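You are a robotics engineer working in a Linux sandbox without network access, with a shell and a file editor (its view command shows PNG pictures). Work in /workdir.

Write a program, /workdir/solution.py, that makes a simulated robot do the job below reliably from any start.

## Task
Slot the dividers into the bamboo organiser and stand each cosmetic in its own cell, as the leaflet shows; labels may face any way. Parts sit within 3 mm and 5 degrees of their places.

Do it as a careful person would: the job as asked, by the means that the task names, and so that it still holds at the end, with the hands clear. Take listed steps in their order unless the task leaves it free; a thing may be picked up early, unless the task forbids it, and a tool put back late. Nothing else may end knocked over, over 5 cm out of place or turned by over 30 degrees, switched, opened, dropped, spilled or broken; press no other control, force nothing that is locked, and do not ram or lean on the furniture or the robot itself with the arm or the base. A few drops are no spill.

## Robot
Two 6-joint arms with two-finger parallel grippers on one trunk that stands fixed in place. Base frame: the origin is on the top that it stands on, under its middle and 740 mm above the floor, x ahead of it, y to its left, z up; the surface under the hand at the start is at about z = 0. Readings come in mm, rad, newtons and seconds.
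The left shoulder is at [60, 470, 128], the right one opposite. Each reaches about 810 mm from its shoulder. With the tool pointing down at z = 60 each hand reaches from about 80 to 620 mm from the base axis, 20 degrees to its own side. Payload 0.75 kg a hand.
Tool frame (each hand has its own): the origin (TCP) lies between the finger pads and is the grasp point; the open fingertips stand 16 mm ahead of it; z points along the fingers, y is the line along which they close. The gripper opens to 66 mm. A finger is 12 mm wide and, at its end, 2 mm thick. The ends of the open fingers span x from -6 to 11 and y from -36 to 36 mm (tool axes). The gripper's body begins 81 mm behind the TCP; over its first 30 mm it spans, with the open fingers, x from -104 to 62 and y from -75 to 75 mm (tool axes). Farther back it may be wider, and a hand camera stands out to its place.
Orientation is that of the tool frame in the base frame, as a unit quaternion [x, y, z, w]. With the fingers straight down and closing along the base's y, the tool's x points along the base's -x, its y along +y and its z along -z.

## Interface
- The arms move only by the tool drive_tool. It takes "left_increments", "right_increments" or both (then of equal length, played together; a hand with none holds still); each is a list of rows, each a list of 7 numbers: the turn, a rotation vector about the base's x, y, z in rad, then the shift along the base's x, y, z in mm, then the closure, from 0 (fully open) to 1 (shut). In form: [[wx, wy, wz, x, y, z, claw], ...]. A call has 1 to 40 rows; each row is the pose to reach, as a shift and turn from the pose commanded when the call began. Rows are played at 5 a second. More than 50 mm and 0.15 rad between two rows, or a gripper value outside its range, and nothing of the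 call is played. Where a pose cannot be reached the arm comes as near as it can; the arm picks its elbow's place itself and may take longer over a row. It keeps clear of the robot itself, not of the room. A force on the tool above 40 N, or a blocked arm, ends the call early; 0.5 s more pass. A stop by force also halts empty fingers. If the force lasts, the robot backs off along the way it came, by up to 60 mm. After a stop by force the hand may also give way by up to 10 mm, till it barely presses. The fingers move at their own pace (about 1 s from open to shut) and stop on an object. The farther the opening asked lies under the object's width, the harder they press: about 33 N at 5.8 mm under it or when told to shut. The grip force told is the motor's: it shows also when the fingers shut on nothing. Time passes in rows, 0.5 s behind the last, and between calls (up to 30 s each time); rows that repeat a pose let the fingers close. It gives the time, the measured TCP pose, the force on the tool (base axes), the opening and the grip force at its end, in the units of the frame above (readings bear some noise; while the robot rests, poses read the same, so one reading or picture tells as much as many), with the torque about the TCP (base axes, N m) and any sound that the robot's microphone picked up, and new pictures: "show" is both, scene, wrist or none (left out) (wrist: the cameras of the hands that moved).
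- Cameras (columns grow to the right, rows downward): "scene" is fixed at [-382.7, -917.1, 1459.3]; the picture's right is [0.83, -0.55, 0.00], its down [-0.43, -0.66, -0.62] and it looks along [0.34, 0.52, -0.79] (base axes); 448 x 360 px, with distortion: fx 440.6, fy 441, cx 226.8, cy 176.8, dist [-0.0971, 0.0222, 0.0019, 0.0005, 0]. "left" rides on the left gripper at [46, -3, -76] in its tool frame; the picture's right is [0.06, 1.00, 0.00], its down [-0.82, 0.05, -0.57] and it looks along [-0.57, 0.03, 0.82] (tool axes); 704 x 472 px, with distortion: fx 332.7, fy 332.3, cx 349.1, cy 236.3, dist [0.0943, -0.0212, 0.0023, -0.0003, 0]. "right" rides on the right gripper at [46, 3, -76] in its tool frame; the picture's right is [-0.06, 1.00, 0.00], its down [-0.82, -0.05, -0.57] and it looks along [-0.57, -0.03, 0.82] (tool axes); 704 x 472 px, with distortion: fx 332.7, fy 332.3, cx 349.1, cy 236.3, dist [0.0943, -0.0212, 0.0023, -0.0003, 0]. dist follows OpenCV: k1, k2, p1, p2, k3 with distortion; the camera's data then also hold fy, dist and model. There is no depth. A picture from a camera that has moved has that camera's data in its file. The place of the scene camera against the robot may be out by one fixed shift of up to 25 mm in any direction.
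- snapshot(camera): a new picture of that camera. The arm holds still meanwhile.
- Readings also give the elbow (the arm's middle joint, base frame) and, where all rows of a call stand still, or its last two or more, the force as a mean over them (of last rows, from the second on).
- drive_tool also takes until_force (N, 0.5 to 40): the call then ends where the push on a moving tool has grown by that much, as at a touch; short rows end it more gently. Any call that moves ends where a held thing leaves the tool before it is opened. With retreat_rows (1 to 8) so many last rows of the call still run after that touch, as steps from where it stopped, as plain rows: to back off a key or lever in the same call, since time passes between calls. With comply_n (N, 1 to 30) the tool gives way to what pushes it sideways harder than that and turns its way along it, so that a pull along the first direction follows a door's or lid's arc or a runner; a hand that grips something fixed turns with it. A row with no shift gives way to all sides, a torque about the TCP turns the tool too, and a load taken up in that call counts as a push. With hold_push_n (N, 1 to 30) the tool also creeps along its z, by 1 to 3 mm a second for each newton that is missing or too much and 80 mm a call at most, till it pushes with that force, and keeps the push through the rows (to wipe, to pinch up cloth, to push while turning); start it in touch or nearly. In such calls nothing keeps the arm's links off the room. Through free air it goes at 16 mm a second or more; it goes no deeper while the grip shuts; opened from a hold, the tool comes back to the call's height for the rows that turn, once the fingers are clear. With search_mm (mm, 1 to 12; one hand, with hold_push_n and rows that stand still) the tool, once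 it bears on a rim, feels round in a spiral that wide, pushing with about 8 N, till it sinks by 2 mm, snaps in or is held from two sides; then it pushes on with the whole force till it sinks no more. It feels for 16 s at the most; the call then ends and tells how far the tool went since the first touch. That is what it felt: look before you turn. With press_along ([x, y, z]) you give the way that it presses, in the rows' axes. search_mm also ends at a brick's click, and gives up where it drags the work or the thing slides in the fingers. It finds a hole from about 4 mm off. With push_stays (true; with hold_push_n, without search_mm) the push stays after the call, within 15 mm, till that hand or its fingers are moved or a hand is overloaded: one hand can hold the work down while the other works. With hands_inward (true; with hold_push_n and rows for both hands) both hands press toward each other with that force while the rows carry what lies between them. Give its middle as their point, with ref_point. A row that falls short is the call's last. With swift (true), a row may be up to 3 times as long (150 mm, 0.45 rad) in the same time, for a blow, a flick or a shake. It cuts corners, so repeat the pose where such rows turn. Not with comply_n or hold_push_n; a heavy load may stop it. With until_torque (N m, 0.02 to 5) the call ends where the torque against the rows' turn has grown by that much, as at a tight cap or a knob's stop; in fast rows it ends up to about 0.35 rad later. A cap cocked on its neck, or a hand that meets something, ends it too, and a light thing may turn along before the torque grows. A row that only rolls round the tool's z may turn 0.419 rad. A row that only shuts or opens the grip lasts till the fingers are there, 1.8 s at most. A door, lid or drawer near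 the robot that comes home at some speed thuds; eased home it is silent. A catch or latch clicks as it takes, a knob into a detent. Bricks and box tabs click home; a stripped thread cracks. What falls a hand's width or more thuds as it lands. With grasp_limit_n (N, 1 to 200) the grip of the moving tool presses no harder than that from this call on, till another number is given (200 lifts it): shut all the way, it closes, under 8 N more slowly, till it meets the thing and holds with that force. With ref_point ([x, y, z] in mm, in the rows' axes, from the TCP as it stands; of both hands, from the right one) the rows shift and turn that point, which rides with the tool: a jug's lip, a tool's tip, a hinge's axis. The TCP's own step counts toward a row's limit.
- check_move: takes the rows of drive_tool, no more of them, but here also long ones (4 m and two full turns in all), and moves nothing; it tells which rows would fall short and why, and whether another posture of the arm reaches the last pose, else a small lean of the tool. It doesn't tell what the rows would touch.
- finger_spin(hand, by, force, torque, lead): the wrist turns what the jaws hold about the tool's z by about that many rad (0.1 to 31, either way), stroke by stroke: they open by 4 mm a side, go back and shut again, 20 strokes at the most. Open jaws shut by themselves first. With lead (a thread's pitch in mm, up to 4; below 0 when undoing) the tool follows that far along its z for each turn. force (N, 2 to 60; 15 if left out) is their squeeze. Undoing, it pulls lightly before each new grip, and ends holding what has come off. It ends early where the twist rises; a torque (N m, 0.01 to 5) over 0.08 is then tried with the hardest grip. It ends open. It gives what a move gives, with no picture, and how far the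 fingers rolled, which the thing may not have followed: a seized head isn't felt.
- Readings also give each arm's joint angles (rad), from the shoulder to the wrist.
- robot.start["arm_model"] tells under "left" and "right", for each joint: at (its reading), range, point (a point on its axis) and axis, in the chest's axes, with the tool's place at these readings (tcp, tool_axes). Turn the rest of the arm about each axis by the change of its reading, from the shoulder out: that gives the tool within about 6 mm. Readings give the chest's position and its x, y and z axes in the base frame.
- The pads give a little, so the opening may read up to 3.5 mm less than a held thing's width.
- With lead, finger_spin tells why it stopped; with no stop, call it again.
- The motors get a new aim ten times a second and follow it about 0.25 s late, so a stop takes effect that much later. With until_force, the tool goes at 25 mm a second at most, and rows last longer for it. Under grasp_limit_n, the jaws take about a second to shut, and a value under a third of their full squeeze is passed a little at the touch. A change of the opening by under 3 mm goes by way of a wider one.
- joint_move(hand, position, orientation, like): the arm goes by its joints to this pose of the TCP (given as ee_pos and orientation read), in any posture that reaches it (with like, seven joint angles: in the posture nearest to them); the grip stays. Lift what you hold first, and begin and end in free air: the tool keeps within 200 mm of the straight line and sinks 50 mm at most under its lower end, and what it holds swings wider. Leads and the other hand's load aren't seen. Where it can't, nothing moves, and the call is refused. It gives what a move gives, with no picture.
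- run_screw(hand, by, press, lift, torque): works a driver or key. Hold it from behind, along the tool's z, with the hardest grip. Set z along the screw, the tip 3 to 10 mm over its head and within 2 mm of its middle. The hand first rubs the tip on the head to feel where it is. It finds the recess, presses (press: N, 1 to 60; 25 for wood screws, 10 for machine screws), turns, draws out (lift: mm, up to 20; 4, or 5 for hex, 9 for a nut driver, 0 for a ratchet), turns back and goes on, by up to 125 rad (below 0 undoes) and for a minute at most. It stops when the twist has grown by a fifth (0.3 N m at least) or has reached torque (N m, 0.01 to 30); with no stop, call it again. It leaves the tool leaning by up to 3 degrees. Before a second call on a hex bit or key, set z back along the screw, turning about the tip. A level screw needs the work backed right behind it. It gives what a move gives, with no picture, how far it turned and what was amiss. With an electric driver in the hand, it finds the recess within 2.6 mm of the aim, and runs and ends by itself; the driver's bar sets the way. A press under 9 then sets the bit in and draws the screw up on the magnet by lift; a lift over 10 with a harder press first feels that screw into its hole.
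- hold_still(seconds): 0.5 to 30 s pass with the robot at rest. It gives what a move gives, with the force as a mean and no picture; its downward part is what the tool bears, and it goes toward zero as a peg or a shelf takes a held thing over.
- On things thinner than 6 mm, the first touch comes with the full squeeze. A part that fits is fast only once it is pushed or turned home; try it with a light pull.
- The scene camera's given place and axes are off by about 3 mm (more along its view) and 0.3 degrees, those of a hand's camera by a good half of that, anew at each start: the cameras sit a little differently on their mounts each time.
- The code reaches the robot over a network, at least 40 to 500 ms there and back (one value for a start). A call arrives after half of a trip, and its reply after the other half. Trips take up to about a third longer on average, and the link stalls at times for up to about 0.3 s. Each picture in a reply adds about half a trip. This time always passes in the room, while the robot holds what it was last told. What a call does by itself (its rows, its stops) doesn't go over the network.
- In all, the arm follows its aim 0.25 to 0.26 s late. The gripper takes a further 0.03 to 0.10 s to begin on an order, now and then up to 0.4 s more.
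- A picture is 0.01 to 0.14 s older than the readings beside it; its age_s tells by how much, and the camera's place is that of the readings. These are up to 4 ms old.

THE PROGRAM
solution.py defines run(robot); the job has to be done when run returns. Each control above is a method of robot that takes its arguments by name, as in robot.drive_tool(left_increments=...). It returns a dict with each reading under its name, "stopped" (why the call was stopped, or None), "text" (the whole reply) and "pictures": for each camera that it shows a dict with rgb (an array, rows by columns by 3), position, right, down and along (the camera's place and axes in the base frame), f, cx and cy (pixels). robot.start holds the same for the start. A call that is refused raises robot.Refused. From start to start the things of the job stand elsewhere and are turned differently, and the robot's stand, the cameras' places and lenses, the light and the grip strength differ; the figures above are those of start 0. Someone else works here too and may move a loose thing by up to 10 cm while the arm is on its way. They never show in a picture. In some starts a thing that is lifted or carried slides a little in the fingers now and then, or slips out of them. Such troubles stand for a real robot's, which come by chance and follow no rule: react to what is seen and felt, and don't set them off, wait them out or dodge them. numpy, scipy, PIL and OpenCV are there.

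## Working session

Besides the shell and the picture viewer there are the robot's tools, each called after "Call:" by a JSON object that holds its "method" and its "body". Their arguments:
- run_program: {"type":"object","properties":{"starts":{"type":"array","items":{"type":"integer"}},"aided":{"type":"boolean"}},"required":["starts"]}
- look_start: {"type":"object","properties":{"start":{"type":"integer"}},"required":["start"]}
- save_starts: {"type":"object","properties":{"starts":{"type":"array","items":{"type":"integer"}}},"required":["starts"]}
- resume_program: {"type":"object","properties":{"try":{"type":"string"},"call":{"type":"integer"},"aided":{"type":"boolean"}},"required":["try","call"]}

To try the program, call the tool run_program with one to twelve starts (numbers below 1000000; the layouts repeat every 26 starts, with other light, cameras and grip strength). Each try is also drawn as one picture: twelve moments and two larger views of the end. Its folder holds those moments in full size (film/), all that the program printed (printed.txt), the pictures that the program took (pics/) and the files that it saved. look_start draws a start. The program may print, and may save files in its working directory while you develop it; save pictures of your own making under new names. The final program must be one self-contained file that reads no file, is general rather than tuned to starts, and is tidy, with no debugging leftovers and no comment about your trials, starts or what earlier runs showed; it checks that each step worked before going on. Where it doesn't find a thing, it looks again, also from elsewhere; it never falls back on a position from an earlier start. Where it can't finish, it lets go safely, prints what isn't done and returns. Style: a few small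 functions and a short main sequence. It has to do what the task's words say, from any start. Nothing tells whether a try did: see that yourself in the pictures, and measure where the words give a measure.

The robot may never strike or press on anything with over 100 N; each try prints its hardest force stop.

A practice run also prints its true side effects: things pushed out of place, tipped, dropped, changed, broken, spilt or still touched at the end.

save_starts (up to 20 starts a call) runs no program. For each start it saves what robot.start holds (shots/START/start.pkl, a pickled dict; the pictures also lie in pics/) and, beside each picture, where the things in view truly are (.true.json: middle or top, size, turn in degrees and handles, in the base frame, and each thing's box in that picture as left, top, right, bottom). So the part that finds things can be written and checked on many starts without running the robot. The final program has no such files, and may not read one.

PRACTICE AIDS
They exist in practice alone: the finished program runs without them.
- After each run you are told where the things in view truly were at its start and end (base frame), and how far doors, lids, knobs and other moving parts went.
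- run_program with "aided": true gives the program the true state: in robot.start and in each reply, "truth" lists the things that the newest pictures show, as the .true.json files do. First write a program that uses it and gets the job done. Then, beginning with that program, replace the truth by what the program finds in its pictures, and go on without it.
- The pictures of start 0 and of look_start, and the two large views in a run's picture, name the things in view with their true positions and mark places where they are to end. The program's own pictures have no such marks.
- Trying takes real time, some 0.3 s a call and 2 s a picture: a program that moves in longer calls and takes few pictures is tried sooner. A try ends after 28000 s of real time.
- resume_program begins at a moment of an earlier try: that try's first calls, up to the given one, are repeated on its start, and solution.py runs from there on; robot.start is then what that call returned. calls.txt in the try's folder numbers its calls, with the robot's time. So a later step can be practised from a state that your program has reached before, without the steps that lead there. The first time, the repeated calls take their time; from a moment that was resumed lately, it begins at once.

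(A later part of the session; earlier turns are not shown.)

```bash
cd /workdir; cat src/i_handle.py src/z_main.py
```

```text
# ---------------------------------------------------------------- handling

# How a thing may have turned, slid across and slid along in the fingers, the smallest slips first.
SLIPS = sorted((abs(angle) + abs(across) + along, (0.1 * angle, 3.0 * across, 4.0 * along))
               for angle, across, along in product(range(-3, 4), range(-1, 2), range(5)))


def travel(scene, arm, tool, gap=None, load=None):
    """Take the hand up, across and down to a pose; with a gap, the fingers go to it once they are up."""
    balls = hand_balls(gap or arm.gap)
    if load:
        balls = np.vstack([balls, np.c_[carry(inv(arm.tool) @ load.pose, load.shell), np.zeros(len(load.shell))]])
    way = route(scene, arm, arm.joints_for(tool), balls, load)
    if not way:
        raise Trouble(f"the {arm.side} arm has no free way")
    if gap and abs(gap - arm.gap) > 1:
        arm.follow([way.pop(0)], 30, 0)
        arm.closure = 1 - gap / OPENING
    arm.follow(way, 30, 0)


def parking(arm):
    return stance(390, -370 * arm.sign, 280, 0, 0)


def stand_by(scene, arm, rest):
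    """Take an idle hand to a pose, unless it is there."""
    if not arm.is_at(rest):
        travel(scene, arm, rest, OPENING)


class Transfer:
    """One hand taking one thing to the goal of a move, while the other hand watches.

    held is the thing's pose in the tool's frame.
    """

    def __init__(self, scene, thing, move):
        self.scene, self.thing, self.move, self.arm, self.helper = scene, thing, move, move.arm, scene.partner(move.arm)
        self.seat, self.held, self.origin, self.has_it = inv(scene.tray) @ move.goal, inv(move.grip), thing.pose, False

    @property
    def source(self):
        return self.thing.pose @ self.move.spin @ self.move.grip

    @property
    def goal(self):
        return self.scene.tray @ self.seat

    def tool_for(self, offset):
        """Where the tool has to be for the thing to have this offset from its goal, in the goal's axes."""
        return self.goal @ offset @ inv(self.held)

    def above(self, height):
        return shift(z=height) @ self.tool_for(np.eye(4))

    def height(self):
        return self.arm.tool[2, 3] - self.above(0)[2, 3]

    def holding(self):
        return self.arm.closure == 1 and max(self.move.width - 6, 1.5) < self.arm.gap < self.move.width + 3

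    def make_way(self):
        """Park the other hand if it is near the way that this one has to go."""
        arm, helper, ends = self.arm, self.helper, np.array([self.source, self.above(0)])
        low, high = arm.joints_for(ends), arm.joints_for(shift(z=LIFT + 40) @ ends)
        way = np.vstack([low, np.linspace(arm.q, high[0], 12), np.linspace(*high, 12)])
        if room(arm, way, hand_balls(OPENING), [Limb(helper, helper.q)]).min() < 60:
            stand_by(self.scene, helper, parking(helper))

    def approach(self):
        travel(self.scene, self.arm, self.source @ shift(z=-STAND_OFF), self.move.width + 2 * PLAY)

    def verify(self):
        """Look at the thing from close by. In doubt it is searched for, and what that finds is then believed."""
        thing = self.thing
        sureness, pose = self.scene.confirm(thing, [self.scene.look(self.arm)])
        moved = norm((pose - thing.pose)[:3, 3])
        if sureness > 0.7 and moved < 7:
            thing.pose = pose
        elif (sureness < 0.4 or moved > 3) and not thing.doubted:
            thing.doubted = True
            raise Trouble(f"the {thing.name} is not where it was")

    def grip(self):
        """Close on the thing. To pinch a divider by its edges, the fingertips go down to what it lies on."""
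        thing, move, arm = self.thing, self.move, self.arm
        arm.glide(self.source, 10)
        arm.settle(self.source, 1.3, BITE, 2.5)
        if isinstance(thing, Divider) and move.width == thing.height:
            arm.glide(self.source @ shift(z=6.5), 3, 0)
        thing.doubted = False
        arm.set_gap(0)
        note("gripped", thing.name, arm.gap, move.width, step_between(self.source, arm.tool) * SHOW, arm.force)
        if not self.holding():
            raise Trouble(f"the fingers missed the {thing.name}")
        self.held = stepped(self.held, step_between(self.held, inv(arm.tool) @ thing.pose @ move.spin) * [0, 1, 0, 1, 0, 1])
        self.has_it = True

    def pick_up(self):
        self.make_way()
        self.approach()
        self.verify()
        self.grip()
        self.arm.glide(self.move.lift @ self.arm.tool, 9, 0)

    def carry_to(self, tool):
        self.thing.pose = self.arm.tool @ self.held
        travel(self.scene, self.arm, tool, load=self.thing)
        self.thing.pose = self.arm.tool @ self.held

    def hand_to(self, taker):
        """Hold the thing out for the other hand, and let go once that has it."""
        self.carry_to(self.above(0))
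        taker.approach()
        self.inspect([self.scene.look(arm) for arm in self.scene.arms])
        taker.grip()
        self.let_go()
        stand_by(self.scene, self.arm, parking(self.arm))

    def look(self):
        """Pictures from both hands, matched on the organiser. A hand sees its own divider edge-on, which misleads."""
        side, own = self.scene.look(self.helper), self.scene.look(self.arm)
        self.scene.track([side])
        side.camera = self.scene.track([own], search=False) @ side.camera
        return [side] if isinstance(self.thing, Divider) else [side, own]

    def inspect(self, views=None):
        """See how the thing sits in the fingers, in which it may have slid or turned."""
        thing, found = self.thing, []
        thing.pose, views, bite = self.arm.tool @ self.held, views or self.look(), self.arm.tool @ BITE
        for slip, (angle, across, along) in SLIPS:
            thing.pose = bite @ shift(across, 0, along) @ turn("y", angle) @ inv(BITE) @ self.held
            shares = refit(thing, views, self.scene.others(thing), (0.005, 0.06, 0.005, 2, 0.3, 2), (9, 6, 4, 3, 2), bite, quiet=True)
            found.append((shares.mean() - 0.01 * slip, thing.pose, shares))
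            if max(one[0] for one in found) > 0.7 - 0.02 * slip:
                break
        share, pose, shares = max(found, key=lambda one: one[0])
        note("in hand", thing.name, shares, found[0][0], len(found), step_between(np.eye(4), inv(bite) @ pose @ inv(self.held) @ BITE) * SHOW, self.arm.gap)
        if share > 0.3:
            self.held = inv(self.arm.tool) @ pose
        thing.pose = self.arm.tool @ self.held
        self.report("watched")

    def report(self, word):
        note(word, step_between(self.goal, self.arm.tool @ self.held) * SHOW, self.arm.force)

    def stand_down(self):
        """Let a cosmetic down on its goal. Returns whether it got there."""
        stages = [(44, 1.5, 3), (27, 2.5, 5)] * self.scene.contains(self.goal) + [(2.2, 0.8, 1.6)]
        for height, within, depth in stages:
            self.arm.glide(self.above(height), 6)
            self.report("down")
            if self.height() > height + 7:
                return False
            self.arm.settle(self.above(height), within, self.held, depth)
        self.report("settled")
        return self.height() < 6

    def slot_in(self, count):
        """Dip one end of a divider into its groove, push it to the wall, level it and press it home. Returns whether it went."""
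        arm, thing = self.arm, self.thing
        along, height, dip = np.array([(-1.8, 43, 7.5), (-1.4, 36.5, 7.5), (1.8, 35, 7.5), (2.4, 28, 0), (2.4, 24, 0)]).T
        ways = [self.tool_for(shift(side * along, 0, height) @ turn("y", side * dip / thing.half[0])) for side in (-1, 1)]
        ways.sort(key=lambda tools: -slack(arm.joints_for(tools)).min())
        over, dipped, pushed, level, entered = ways[count // 2 % 2 if slack(arm.joints_for(ways[1])).min() > 0.03 else 0]
        arm.glide(over, 7)
        arm.settle(over, 0.7, self.held, 1.3)
        self.report("over")
        arm.glide(dipped, 3, 0)
        self.report("dipped")
        for tool in pushed, level:
            arm.glide(tool, 3, 0)
            self.report("glided")
            arm.settle(tool, 0.9, self.held, 6)
            self.report("pushed")
        arm.glide(entered, 3, 0)
        self.report("entered")
        self.inspect()
        if carry(thing.pose, thing.shell[[0, -3]])[:, 2].max() > RIM - 1.5:
            return False
        arm.glide(self.above(20), 3, 0)
        self.report("lower")
        arm.settle(self.above(20), 0.8, self.held, 4)
        self.report("trimmed")
        arm.glide(self.above(-5), 3, 0)
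        self.report("home")
        return self.height() < 3

    def let_go(self):
        self.has_it = False
        back_out(self.arm, self.move.width + PLAY + 2)

    def put_in_place(self):
        """Bring the thing to its goal, let go, draw back and see where it has stayed."""
        scene, thing = self.scene, self.thing
        self.carry_to(self.above(LIFT))
        stand_by(scene, self.helper, vantage(scene, self.helper, thing, self.goal))
        for count in range(8):
            if not self.holding():
                raise Trouble(f"the {thing.name} has slipped out")
            self.inspect()
            if self.slot_in(count) if isinstance(thing, Divider) else self.stand_down():
                break
            note("BLOCKED")
            self.arm.glide(shift(z=LIFT - self.height()) @ self.arm.tool, 7, 0)
        else:
            raise Trouble(f"the {thing.name} does not go in")
        thing.pose = self.goal
        self.let_go()
        seen = scene.follow(thing, self.look(), 0.5)
        note("PLACED", thing.name, seen, step_between(self.goal, thing.pose) * SHOW)
        if not seen:
            raise Trouble(f"the {thing.name} has not stayed where it was put")

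    def set_down(self):
        """Leave the thing on a free spot, turned as for its goal or as it was found."""
        scene, arm, thing, grip, lift = self.scene, self.arm, self.thing, inv(self.held), shift(z=LIFT)
        for spot, pose in product(free_spots(scene, thing, self.origin), (self.goal, self.origin)):
            points = carry(pose, thing.shell)
            pose = spot @ shift(*-points.mean(0)[:2], 2 - points[:, 2].min()) @ pose
            (spin,), (score,) = rate(scene, arm, thing, shift(z=6) @ pose, grip[None], self.move.width + PLAY + 2, lift)
            if score > 0 and self.holding() and attempt(self.carry_to, lift @ pose @ spin @ grip):
                arm.glide(pose @ spin @ grip, 6)
                thing.pose = pose
                return self.let_go()

    def give_up(self):
        """After trouble, set the thing down safely; if it has fallen it counts as missing."""
        if self.holding():
            self.scene.mishaps.append(self.above(0))
            attempt(self.set_down)
        if self.has_it:
            self.thing.pose = self.arm.tool @ self.held
            self.scene.loose.remove(self.thing)


def carry_out(scene, thing, move):
    """Make a move, after those that lead up to it."""
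    legs = [Transfer(scene, thing, move)]
    while legs[0].move.before:
        legs.insert(0, Transfer(scene, thing, legs[0].move.before))
    note("MOVE", thing.name, [(leg.arm.side, int(leg.move.width)) for leg in legs], float(move.score), thing.pose[:3, 3], move.goal[:3, 3], np.degrees(leaning(np.array([thing.pose, legs[0].source @ DOWN, move.goal @ move.grip @ DOWN]))))
    scene.mishaps.append(legs[0].source)
    try:
        legs[0].pick_up()
        scene.mishaps.pop()
        for giver, taker in zip(legs, legs[1:]):
            giver.hand_to(taker)
        legs[-1].put_in_place()
        scene.mishaps.clear()
    finally:
        for leg in legs:
            if leg.has_it:
                leg.give_up()


def back_out(arm, gap):
    arm.set_gap(gap)
    arm.glide(arm.tool @ shift(z=-STAND_OFF), 9, 0)


def withdraw(scene, arm):
    """Open a hand and park it, backing it out first if it is shut or hemmed in."""
    if arm.closure == 1 or not attempt(stand_by, scene, arm, parking(arm)):
        attempt(back_out, arm, arm.gap + PLAY + 2)
        stand_by(scene, arm, parking(arm))
# ---------------------------------------------------------------- the job

# Places from which the left and the right camera look over the table: x, y, z, yaw and tilt.
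USUAL = [[(130, 140, 260, -30, 10), (150, 90, 230, -105, 0), (120, 160, 230, -15, 0), (180, 150, 250, 55, 0),
          (470, 300, 220, -105, 0), (420, 280, 260, -165, 10), (430, 80, 280, 180, 25)],
         [(130, -170, 240, 30, 10), (140, -150, 220, 90, 5), (100, -210, 220, -30, 0), (440, -110, 280, -90, 15), (390, -70, 230, -45, 5),
          (150, -340, 270, 45, 10), (460, -410, 230, 75, 0), (430, -340, 280, 120, 10), (350, -400, 230, 150, 5)]]
ELSEWHERE = [[(300, 190, 240, 0, 0), (400, 140, 250, 110, 15), (260, 30, 230, 15, 0), (260, 80, 230, -70, 5), (300, 200, 250, -140, 5)],
             [(260, -300, 250, 0, 0), (200, -120, 250, -50, 0), (270, -100, 240, 60, 5), (390, -120, 250, 150, 15), (420, -250, 260, 165, 10),
              (300, -330, 250, 90, 0)]]


def survey(arms, places):
    """Pictures of the whole table. Both hands have to be up, and end parked."""
    views = []
    for arm, stops in (arms[1], []), *zip(arms, places):
        for stop in stops:
            arm.follow([arm.joints_for(stance(*stop))], 35, 0)
            views.append(arm.look())
        arm.follow([arm.joints_for(parking(arm))], 35, 0)
    return views


def search(scene, views):
    """Find what is missing, if need be with more pictures from other places."""
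    scene.find_missing(views)
    if scene.missing():
        scene.find_missing(views + [scene.study(view) for view in survey(scene.arms, ELSEWHERE)], LIKELY)


def explore(arms):
    """Look over the table for the first time."""
    views = survey(arms, USUAL)
    try:
        scene = Scene(arms, views)
    except Trouble:
        views += survey(arms, ELSEWHERE)
        scene = Scene(arms, views)
    search(scene, views)
    return scene


def take_stock(scene):
    """Withdraw the hands, look over the table again and find whatever is no longer where it was."""
    for arm in sorted(scene.arms, key=lambda one: -one.tool[2, 3]):
        withdraw(scene, arm)
    views = [scene.study(view) for view in survey(scene.arms, USUAL)]
    scene.track(views)
    scene.loose = [thing for thing in scene.loose if scene.follow(thing, views, 0.5 if scene.contains(thing.pose) else 0.8)]
    scene.fixtures = [thing for thing in scene.fixtures if thing not in scene.things or scene.confirm(thing, views)[0] > 0.5]
    note("gone", [thing.name for thing in scene.missing()])
    search(scene, views)
    note("offsets", np.array([(inv(scene.goal(thing)) @ thing.pose)[:2, 3] for thing in scene.loose if scene.contains(thing.pose)]).ravel())


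def misplaced(scene, thing):
    """How far a thing's middle is from its place; a tilt counts by what it adds at the ends."""
    middle = shift(z=thing.height / 2)
    return norm((thing.pose @ middle - scene.goal(thing) @ middle)[:3, 3]) + 40 * leaning(thing.pose)


def unfinished(scene, within):
    return [thing for thing in scene.things if thing in scene.missing() or misplaced(scene, thing) > within]


def next_thing(scene):
    """The next thing in the leaflet's order; a cosmetic that keeps failing lets others go first. None if there is no going on."""
    todo = unfinished(scene, 2.0)
    step = todo[:1] if any(isinstance(thing, Divider) for thing in todo) else todo
    return min((thing for thing in step if thing in scene.loose and thing.tries < 12), key=lambda one: one.tries // 4, default=None)


def work(scene):
    """Put things in their places for as long as that goes well. A divider that is in becomes a fixture."""
    while thing := next_thing(scene):
        thing.tries += 1
        movable = [one for one in unfinished(scene, 2.0) if isinstance(one, Cosmetic) and one in scene.loose]
        carry_out(scene, *next_move(scene, thing, scene.goal(thing), movable))
        if isinstance(thing, Divider) and misplaced(scene, thing) < 3:
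            thing.pose = scene.goal(thing)
            scene.loose.remove(thing)
            scene.fixtures.append(thing)


def run(robot):
    try:
        scene = explore([Arm(robot, side) for side in ("left", "right")])
    except Trouble as trouble:
        return print("Nothing is done:", trouble)
    for _ in range(20):
        attempt(work, scene)
        looked = attempt(take_stock, scene) or attempt(take_stock, scene)
        if not (looked and unfinished(scene, 2.3) and next_thing(scene)):
            break
    left = ", ".join(thing.name for thing in unfinished(scene, 3.0))
    print(f"Not done: {left}." if left else "Done.")
    note("worst", max(misplaced(scene, thing) for thing in scene.things if thing.pose is not None))
```

```bash
cd /workdir; cat src/c_vision.py src/d_kit.py src/e_things.py
```

```text
# ---------------------------------------------------------------- pictures

# A finger as its camera sees it, in the tool's frame with y counted from the pad.
FINGER = np.array([(-25.7, 6.8, -50.5), (-1.2, 0, 16.6), (9.1, 0, 16.8), (12.3, 11.1, -2.8),
                   (15.5, 22, -22), (32.5, 60, -53.5), (0, 60, -90), (-33, 9, -70)])


def camera_pose(picture):
    pose = shift(*picture["position"])
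    pose[:3, :3] = Rotation.from_matrix(np.transpose([picture[axis] for axis in ("right", "down", "along")])).as_matrix()
    return pose


class View:
    """A picture from a hand's camera, with the arm's state when it was taken."""

    def __init__(self, arm, picture):
        self.arm, self.q, self.gap = arm, arm.q, arm.gap
        self.mount = inv(arm.as_read(arm.q)) @ camera_pose(picture)
        self.rgb, self.dist = np.asarray(picture["rgb"], np.float32), picture["dist"]
        self.focus, self.centre = np.array([picture["f"], picture["fy"]]), np.array([picture["cx"], picture["cy"]])
        self.align()

    def align(self):
        """Place the camera, and mask the fingers, by what is known of the arm."""
        self.camera, self.tool = self.camera_for(self.arm.error), self.arm.tool_at(self.q)
        self.free = np.ones(self.rgb.shape[:2], np.uint8)
        for finger in self.fingers():
            rim = np.linspace(finger, np.roll(finger, -1, 0), 8, axis=1).reshape(-1, 3)
            cv2.fillPoly(self.free, [self.project(carry(self.tool, rim)).astype(np.int32)], 0)
        self.free = cv2.erode(self.free, np.ones((9, 9)), borderType=cv2.BORDER_CONSTANT, borderValue=0)

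    def fingers(self):
        return [(FINGER + (0, self.gap / 2, 0)) * (1, side, 1) for side in (-1, 1)]

    def camera_for(self, error):
        return self.arm.links(self.q, error)[2] @ self.mount @ twist(error[..., 18:])

    def pixels(self, points):
        """Project points of the camera's frame; those far outside its view land far outside the picture."""
        depth = np.maximum(points[..., 2], 0.6 * np.hypot(points[..., 0], points[..., 1]) + 1e-3)
        x, y = points[..., 0] / depth, points[..., 1] / depth
        (k1, k2, p1, p2), r = self.dist[:4], x * x + y * y
        gain = 1 + k1 * r + k2 * r * r + 2 * (p1 * y + p2 * x)
        return np.stack([x * gain + p2 * r, y * gain + p1 * r], -1) * self.focus + self.centre

    def project(self, points):
        return self.pixels(carry(inv(self.camera), points))

    def shows(self, points):
        """Which points of the camera's frame are in the picture and clear of the fingers."""
        return sample(self.free, self.pixels(points)) > 0

    def covers(self, place):
        """Whether the picture shows anything close above a place."""
        return self.shows(carry(inv(self.camera), place + np.mgrid[-20:21:40, -20:21:40, 0:61:30].reshape(3, -1).T)).any()


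def sample(image, pixels):
    """Interpolated values of an image at any array of pixels; zero outside it."""
    count = pixels.size // 2
    grid = np.zeros((count // 1024 + 1, 1024, 2), np.float32)
    grid.reshape(-1, 2)[:count] = pixels.reshape(-1, 2)
    values = cv2.remap(image, grid, None, cv2.INTER_LINEAR)
    return values.reshape(-1, *image.shape[2:])[:count].reshape(pixels.shape[:-1] + image.shape[2:])


# ---------------------------------------------------------------- fitting outlines
# An outline is a list of marks; a mark is three points: on the edge, a little along it, a little inside.

def edge(start, end, inward, step=5.0):
    start, end = np.array(start, float), np.array(end, float)
    count = int(norm(end - start) / step) + 1
    points = start + (end - start) * ((np.arange(count) + 0.5) / count)[:, None]
    return np.stack([points, points + 0.1 * unit(end - start), points + 0.1 * np.array(inward)], 1)


def rectangle(half_x, half_y, z, sense=1, step=5.0):
    return np.vstack([edge((k * half_x, -half_y, z), (k * half_x, half_y, z), (-k * sense, 0, 0), step) for k in (-1, 1)]
                     + [edge((-half_x, k * half_y, z), (half_x, k * half_y, z), (0, -k * sense, 0), step) for k in (-1, 1)])


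def placed(pose, outline):
    return carry(pose, outline.reshape(-1, 3)).reshape(pose.shape[:-2] + outline.shape)


def woodiness(colours):
    return colours @ np.array([1.0, 0.0, -0.5], np.float32)


def any_change(colours):
    return norm(colours, axis=-1) * 0.7


def find_edges(view, marks, reach, contrast):
    """For each mark: its normal, how far along that the nearest edge lies, how strong this is, and the mark's relative length."""
    at, ahead, inside = np.moveaxis(view.pixels(marks), 1, 0)
    along, length = unit(ahead - at), norm(ahead - at, axis=1)
    normal = along[:, ::-1] * [-1, 1]
    normal *= np.sign(((inside - at) * normal).sum(1))[:, None]
    steps = np.arange(-reach - 1, reach + 1.1, 0.5)
    strip = at[:, None, None] + steps[:, None, None] * normal[:, None, None] + np.arange(-2, 3)[:, None] * along[:, None, None]
    profile = sample(view.rgb, strip).mean(2)
    rise, steps = contrast(profile[:, 4:] - profile[:, :-4]), steps[2:-2]
    peak = np.argmax(rise * np.exp(-0.5 * (steps / reach) ** 2), 1)
    inner = np.clip(peak, 1, len(steps) - 2)
    before, top, after = (rise[np.arange(len(at)), inner + k] for k in (-1, 0, 1))
    miss = steps[inner] + 0.25 * np.clip((before - after) / np.minimum(before - 2 * top + after, -1e-6), -2, 2)
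    return normal, miss, np.clip((top - 5) / 20, 0, 1) * (peak == inner), length * len(length) / (length.sum() + 1e-9)


def fit_edges(sights, prior, spread, reaches, contrast, start=None):
    """Fit parameters to the edges in pictures, looking ever nearer. Returns them, their doubt and the share of edges met.

    A sight is (view, outline, used, shows): outline maps stacks of the used parameters to marks in the
    camera's frame, and shows tells which of their points can be seen.
    """
    spread = np.asarray(spread, float)
    state = np.zeros(len(prior)) if start is None else (start - prior) / spread
    for reach in reaches:
        parts = []
        for view, outline, used, shows in sights:
            marks = outline((prior + state * spread)[used] + np.eye(len(used) + 1, len(used), -1) * 1e-3 * spread[used])
            marks = marks[:, shows(marks[0, :, 0])]
            normal, *found = find_edges(view, marks[0], reach, contrast)
            at, slope = view.pixels(marks[:, :, 0]), np.zeros((len(normal), len(prior)))
            slope[:, used] = ((at[1:] - at[0]) * normal).sum(-1).T * 1e3
            parts.append((slope, *found))
        slope, miss, strength, length = map(np.concatenate, zip(*parts))
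        step, noise = np.zeros(len(prior)), 0.25 * reach + 0.3
        for width in (2, 1.4, 1, 1):
            trust = strength * length / (1 + ((miss - slope @ step) / (width * noise)) ** 2) ** 2 / noise ** 2
            firmness = slope.T @ (slope * trust[:, None]) + np.eye(len(prior))
            step = np.linalg.solve(firmness, slope.T @ (trust * miss) - state)
        state = state + step
    met = length * (strength > 0.15) * (np.abs(miss - slope @ step) < 1.2)
    shares = [part.sum() / (len(part) + 5) for part in np.split(met, np.cumsum([len(part[0]) for part in parts])[:-1])]
    return prior + state * spread, np.sqrt(np.diag(inv(firmness))) * spread, np.array(shares)
# ---------------------------------------------------------------- the organiser and the calibration

FELT, FLOOR, RIM, PITCH = 8.0, 16.0, 48.0, 44.0
TRAY_OUTLINE = np.vstack([rectangle(72.1, 94.1, RIM), rectangle(63.9, 85.9, RIM, -1)])
BOARD_OUTLINE = rectangle(139.2, 359.4, 7.4, -1)


def spot_tray(view):
    """Search a picture for the organiser's rim; returns its rough pose in the camera's frame."""
    across = np.arange(-300, 300, 2.0)
    grid = np.stack(np.broadcast_arrays(across, across[:, None], RIM), -1)
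    x, y = np.abs(np.meshgrid(np.arange(-80, 81, 2.0), np.arange(-102, 103, 2.0)))
    depth = np.maximum(x - 68, y - 90)
    template = ((np.abs(depth) <= 4) - 0.5 * (np.abs(depth) <= 10)).astype(np.float32)
    wood, best = woodiness(view.rgb) * view.free, (-np.inf, None)
    for plane in flat(320, 0, deg(np.arange(-15, 16, 3.0))[:, None], np.arange(-30, 31, 10.0)).reshape(-1, 4, 4):
        rectified = sample(wood, view.project(carry(plane, grid)))
        _, score, _, (column, row) = cv2.minMaxLoc(cv2.matchTemplate(rectified, template, cv2.TM_CCORR))
        if score > best[0]:
            best = score, plane @ shift(across[column] + 80, across[row] + 102)
    return inv(view.camera) @ best[1]


def lock_on(view):
    """The organiser's pose in the camera's frame, or None if the picture does not show it."""
    rough = spot_tray(view) @ shift(z=RIM)
    sight = view, lambda p: placed(rough @ twist(p) @ shift(z=-RIM), TRAY_OUTLINE), np.arange(6), view.shows
    step, _, share = fit_edges([sight], np.zeros(6), [0.06] * 3 + [10] * 3, (10, 7, 5, 3, 2), woodiness)
    note("lock", view.arm.side, step, share)
    return rough @ twist(step) @ shift(z=-RIM) if share[0] > 0.6 else None


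def finger_sight(view, used):
    """The fingers' own edges, which tell how the camera sits on the hand."""
    marks = np.vstack([np.vstack([edge(0.6 * a + 0.4 * b, b, (0, -a[1], 0), 4), edge(b, c, (0, -a[1], 0), 3), edge(c, d, (30, 0, 0), 4)])
                       for a, b, c, d, *_ in view.fingers()])
    return view, lambda p: placed(inv(view.arm.mount @ twist(p)), marks), used, lambda points: np.full(len(points), True)


def calibrate(arms, views):
    """Find how both arms differ from their readings, along with the poses of the organiser and its board."""
    prior = np.r_[np.zeros(48), 320, 0, 0, 20, 0, 0]
    spread = np.r_[ARM_DOUBT, ARM_DOUBT, 200, 200, 0.2, 3, 3, 0.01]

    def sight(view):
        def outline(p):
            tray = inv(view.camera_for(p[:, :24])) @ flat(*p[:, 24:27].T)
            return np.concatenate([placed(tray, TRAY_OUTLINE), placed(tray @ flat(*p[:, 27:].T), BOARD_OUTLINE)], 1)
        return view, outline, np.r_[24 * arms.index(view.arm) + np.arange(24), 48:54], view.shows

    def first_lock(arm):
        for view in views:
            if view.arm is arm and (pose := lock_on(view)) is not None:
                return sight(view), placed(pose, TRAY_OUTLINE)[::20, 0]
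        raise Trouble(f"the {arm.side} camera does not find the organiser")

    def mismatch(state):
        p = prior + state * spread
        return np.r_[np.ravel([outline(p[None, used])[0, ::20, 0][:len(rim)] - rim for (_, outline, used, _), rim in locks]), state]

    locks = [first_lock(arm) for arm in arms]
    start = prior + least_squares(mismatch, np.zeros(54)).x * spread
    sights = [sight(view) for view in views] + [finger_sight(view, 24 * arms.index(view.arm) + np.arange(18, 24)) for view in views]
    found, doubt, shares = fit_edges(sights, prior, spread, (14, 12, 10, 7, 5, 3, 2, 2), woodiness, start)
    note("calibration", np.degrees(found[[0, 1, 2, 3, 4, 5, 24, 25, 26, 27, 28, 29]]), found[48:], shares)
    for arm, error in zip(arms, found[:48].reshape(2, 24)):
        arm.error = error
    for view in views:
        view.align()
    return flat(*found[48:51]), flat(*found[48:51]) @ flat(*found[51:])
# ---------------------------------------------------------------- things

def lipstick(colour):
    return [(1, 25.4, 10.6, 10.7, "black"), (29.2, 75.6, 10.8, 10.8, colour)], (58, 48, 38)


def varnish(colour):
    return [(1.3, 29.8, 13.9, 14.3, colour), (29.8, 38.5, 14.3, 9.1, colour), (38.5, 73.6, 9.1, 7.9, "white")], (56, 49, 16)


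# In the leaflet's order: rows from the back, each from the left. Each has sections (two heights, the radii
# there and a colour) and the heights at which to grip it, the best first.
COSMETICS = {
    "primer": ([(1.1, 66.3, 15.8, 15.8, "beige"), (69.7, 99.8, 12.6, 12.4, "gold")], (82, 50, 91)),
    "face mist": ([(1.5, 78.7, 14.8, 14.8, "teal"), (83.6, 107.7, 10.3, 9.8, "silver")], (93, 62, 100)),
    "lip gloss": ([(1, 56.5, 10.6, 10.7, "purple"), (56.6, 97.7, 11, 10.6, "silver")], (80, 68, 45, 90)),
    "kabuki brush": ([(1.2, 54, 14.4, 14.7, "black"), (56, 77.8, 13.6, 17.2, "brown"), (77.8, 88.7, 17.2, 10.7, "brown")], (72, 40)),
    "red lipstick": lipstick("red"), "pink lipstick": lipstick("pink"), "orange lipstick": lipstick("orange"),
    "blush stick": ([(1, 24.5, 14.4, 14.4, "white"), (27.8, 69.6, 14.4, 14.4, "white")], (52, 43, 35)),
    "blue nail varnish": varnish("blue"), "green nail varnish": varnish("green"), "yellow nail varnish": varnish("yellow")}


class Block:
    """A box-shaped thing; its pose is that of the middle of its underside."""

    def __init__(self, name, pose, size, marks=None):
        self.name, self.pose, self.half, self.height, self.marks = name, pose, np.array(size) / 2, size[2], marks

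    def distance(self, points):
        beyond = np.abs(carry(inv(self.pose), points) - (0, 0, self.half[2])) - self.half
        return norm(np.maximum(beyond, 0), axis=-1) + np.minimum(beyond.max(-1), 0)

    def outline(self, pose):
        return placed(pose, self.marks)


class Divider(Block):
    """A divider that runs along its x axis. The long ones are slotted from above, the short ones from below."""

    spins, doubted, tries = turn("z", np.array([0, np.pi])), False, 0

    def __init__(self, kind, pose):
        length, slots, mouth, holds = (171, (-44, 0, 44), 36, (22, -22)) if kind == "long" else (127, (-22, 22), 0, (0, 42, -42))
        marks = [rectangle(length / 2, 2, z, step=4) for z in (0, 36)]
        marks = [part[np.abs(part[:, 0, :1] - slots).min(1) > 5] for part in marks]
        marks += [edge((x, -1, 36), (x, 1, 36), (-x, 0, 0), 0.7) for x in (-length / 2, length / 2)]
        for x, k in product(slots, (-1, 1)):
            marks += [edge((x + 4.4 * k, -1, mouth), (x + 4.4 * k, 1, mouth), (k, 0, 0), 1.5)]
            marks += [edge((x + 2.4 * k, y, 18), (x + 2.4 * k, y, mouth), (k, 0, 0), 4)[:-1] for y in (-2, 2)]
        marks += [edge((x, y, 0), (x, y, 36), (-x, 0, 0), 3) for x in (-length / 2, length / 2) for y in (-2, 2)]
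        super().__init__(kind + " divider", pose, (length, 4, 36), np.vstack(marks))
        self.hue, self.holds = 72 if kind == "long" else 32, [(shift(x, 0, 19), 4, 2.0 * (abs(x) > 30)) for x in holds]
        self.holds += [(shift(x, 0, 18) @ turn("x", deg(side)) @ shift(z=9), 36, 0) for x in holds + (65, -65) * (kind == "long") for side in (-90, 90)]
        self.slots = np.array([(x, 0, abs(mouth - z)) for x in slots for z in (3, 8, 13)])
        self.shell = np.mgrid[-1:1:21j, 0:1, 0:2:3j].reshape(3, -1).T * self.half


class Round:
    """A thing turned about its z axis; its pose is that of the middle of its foot."""

    def __init__(self, name, pose, sections):
        self.name, self.pose, self.sections = name, pose, sections
        self.profile = np.vstack([((low, lower), (high, upper)) for low, high, lower, upper, _ in sections]).T
        self.height, self.radius = self.profile.max(1)

    def distance(self, points):
        x, y, z = np.moveaxis(carry(inv(self.pose), points), -1, 0)
        off_axis, nearest = np.hypot(x, y), np.inf
        for low, high, lower, upper, _ in self.sections:
            out, past = off_axis - np.interp(z, (low, high), (lower, upper)), np.maximum(low - z, z - high)
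            nearest = np.minimum(nearest, np.hypot(np.maximum(out, 0), np.maximum(past, 0)) + np.minimum(np.maximum(out, past), 0))
        return nearest


class Cosmetic(Round):
    """A bottle, stick or brush.

    A hold is a place to grip, the width there and how much less it is liked; badge spans the colour that it is known by.
    """

    spins, doubted, tries = turn("z", deg(np.arange(0, 360, 15.0))), False, 0

    def __init__(self, name):
        super().__init__(name, None, COSMETICS[name][0])
        self.holds = [(shift(z=z), 2 * np.interp(z + np.arange(-7, 11), *self.profile).max(), (self.height - z - 17) / 8 + 5 * (z > self.height - 12))
                      for z in COSMETICS[name][1]]
        self.badge, z = self.sections[name.endswith("lipstick")][:2], np.linspace(0, self.height, 9)
        self.shell = around(deg(np.arange(0, 360, 45))[:, None], np.interp(z, *self.profile), z, 0, 0, 1)[:, :, 0].reshape(-1, 3)

    def outline(self, pose):
        """Marks on the flanks and rings for a stack of poses in the camera's frame."""
        eye, marks = inv(pose)[:, :3, 3], []
        facing, away = np.arctan2(eye[:, 1:2], eye[:, :1]), np.hypot(eye[:, 1:2], eye[:, :1])
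        for low, high, lower, upper, _ in self.sections:
            slope, z = (upper - lower) / (high - low), np.arange(low + 3, high - 1, 4.0)
            flank = np.arccos(np.clip((lower + slope * (eye[:, 2:] - low)) / away, -1, 1))
            marks += [around(facing + side * flank, lower + slope * (z - low), z, 0, slope, 1) for side in (-1, 1)]
            ring = facing + np.linspace(-np.pi, np.pi, 16, endpoint=False)
            marks += [around(ring, radius, level, 1 / radius, 0, 0) for radius, level in ((lower, low), (upper, high))]
        marks = np.concatenate(marks, 1)
        return carry(pose, marks.reshape(len(pose), -1, 3)).reshape(marks.shape)


def around(angle, radius, z, *along):
    """Marks at cylinder coordinates, on edges that run along the given change of those."""
    steps = 0.1 * np.array([(0, 0, 0), along, (0, -1, 0)])
    angle, radius, z = (value[..., None] + step for value, step in zip(np.broadcast_arrays(angle, radius, z), steps.T))
    return np.stack([radius * np.cos(angle), radius * np.sin(angle), z], -1)


def clearance(things, points):
    return np.min([thing.distance(points) for thing in things] + [np.full(points.shape[:-1], 999.0)], 0)


def unhidden(eye, points, things):
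    rays = points[:, None] + unit(eye - points)[:, None] * np.geomspace(2.5, 170, 20)[:, None]
    return clearance(things, rays).min(1) > -0.3


def in_sight(view, points, things):
    return view.shows(carry(inv(view.camera), points)) & unhidden(view.camera[:3, 3], points, things)


def refit(thing, views, others, spread, reaches=(4, 3, 2, 2), frame=None, quiet=False):
    """Fit a thing's pose to its edges, turning it about frame. Returns the share of them met in each picture."""
    frame = shift(*(thing.pose @ shift(z=thing.height / 2))[:3, 3]) if frame is None else frame
    seat = inv(frame) @ thing.pose

    def sight(view):
        marks = thing.outline((inv(view.camera) @ thing.pose)[None])[0]
        seen = in_sight(view, carry(view.camera, marks[:, 0]), [thing, *others])
        return view, lambda p: thing.outline(inv(view.camera) @ frame @ twist(p) @ seat), np.arange(6), lambda _: seen

    sights = [one for one in map(sight, views) if one[3](None).sum() > 10]
    if not sights:
        return np.zeros(1)
    step, doubt, shares = fit_edges(sights, np.zeros(6), np.array(spread) + 1e-6, reaches, any_change)
    note("refit", thing.name, step * SHOW, doubt * SHOW, shares, skip=quiet)
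    thing.pose = frame @ twist(step) @ seat
    return shares
```

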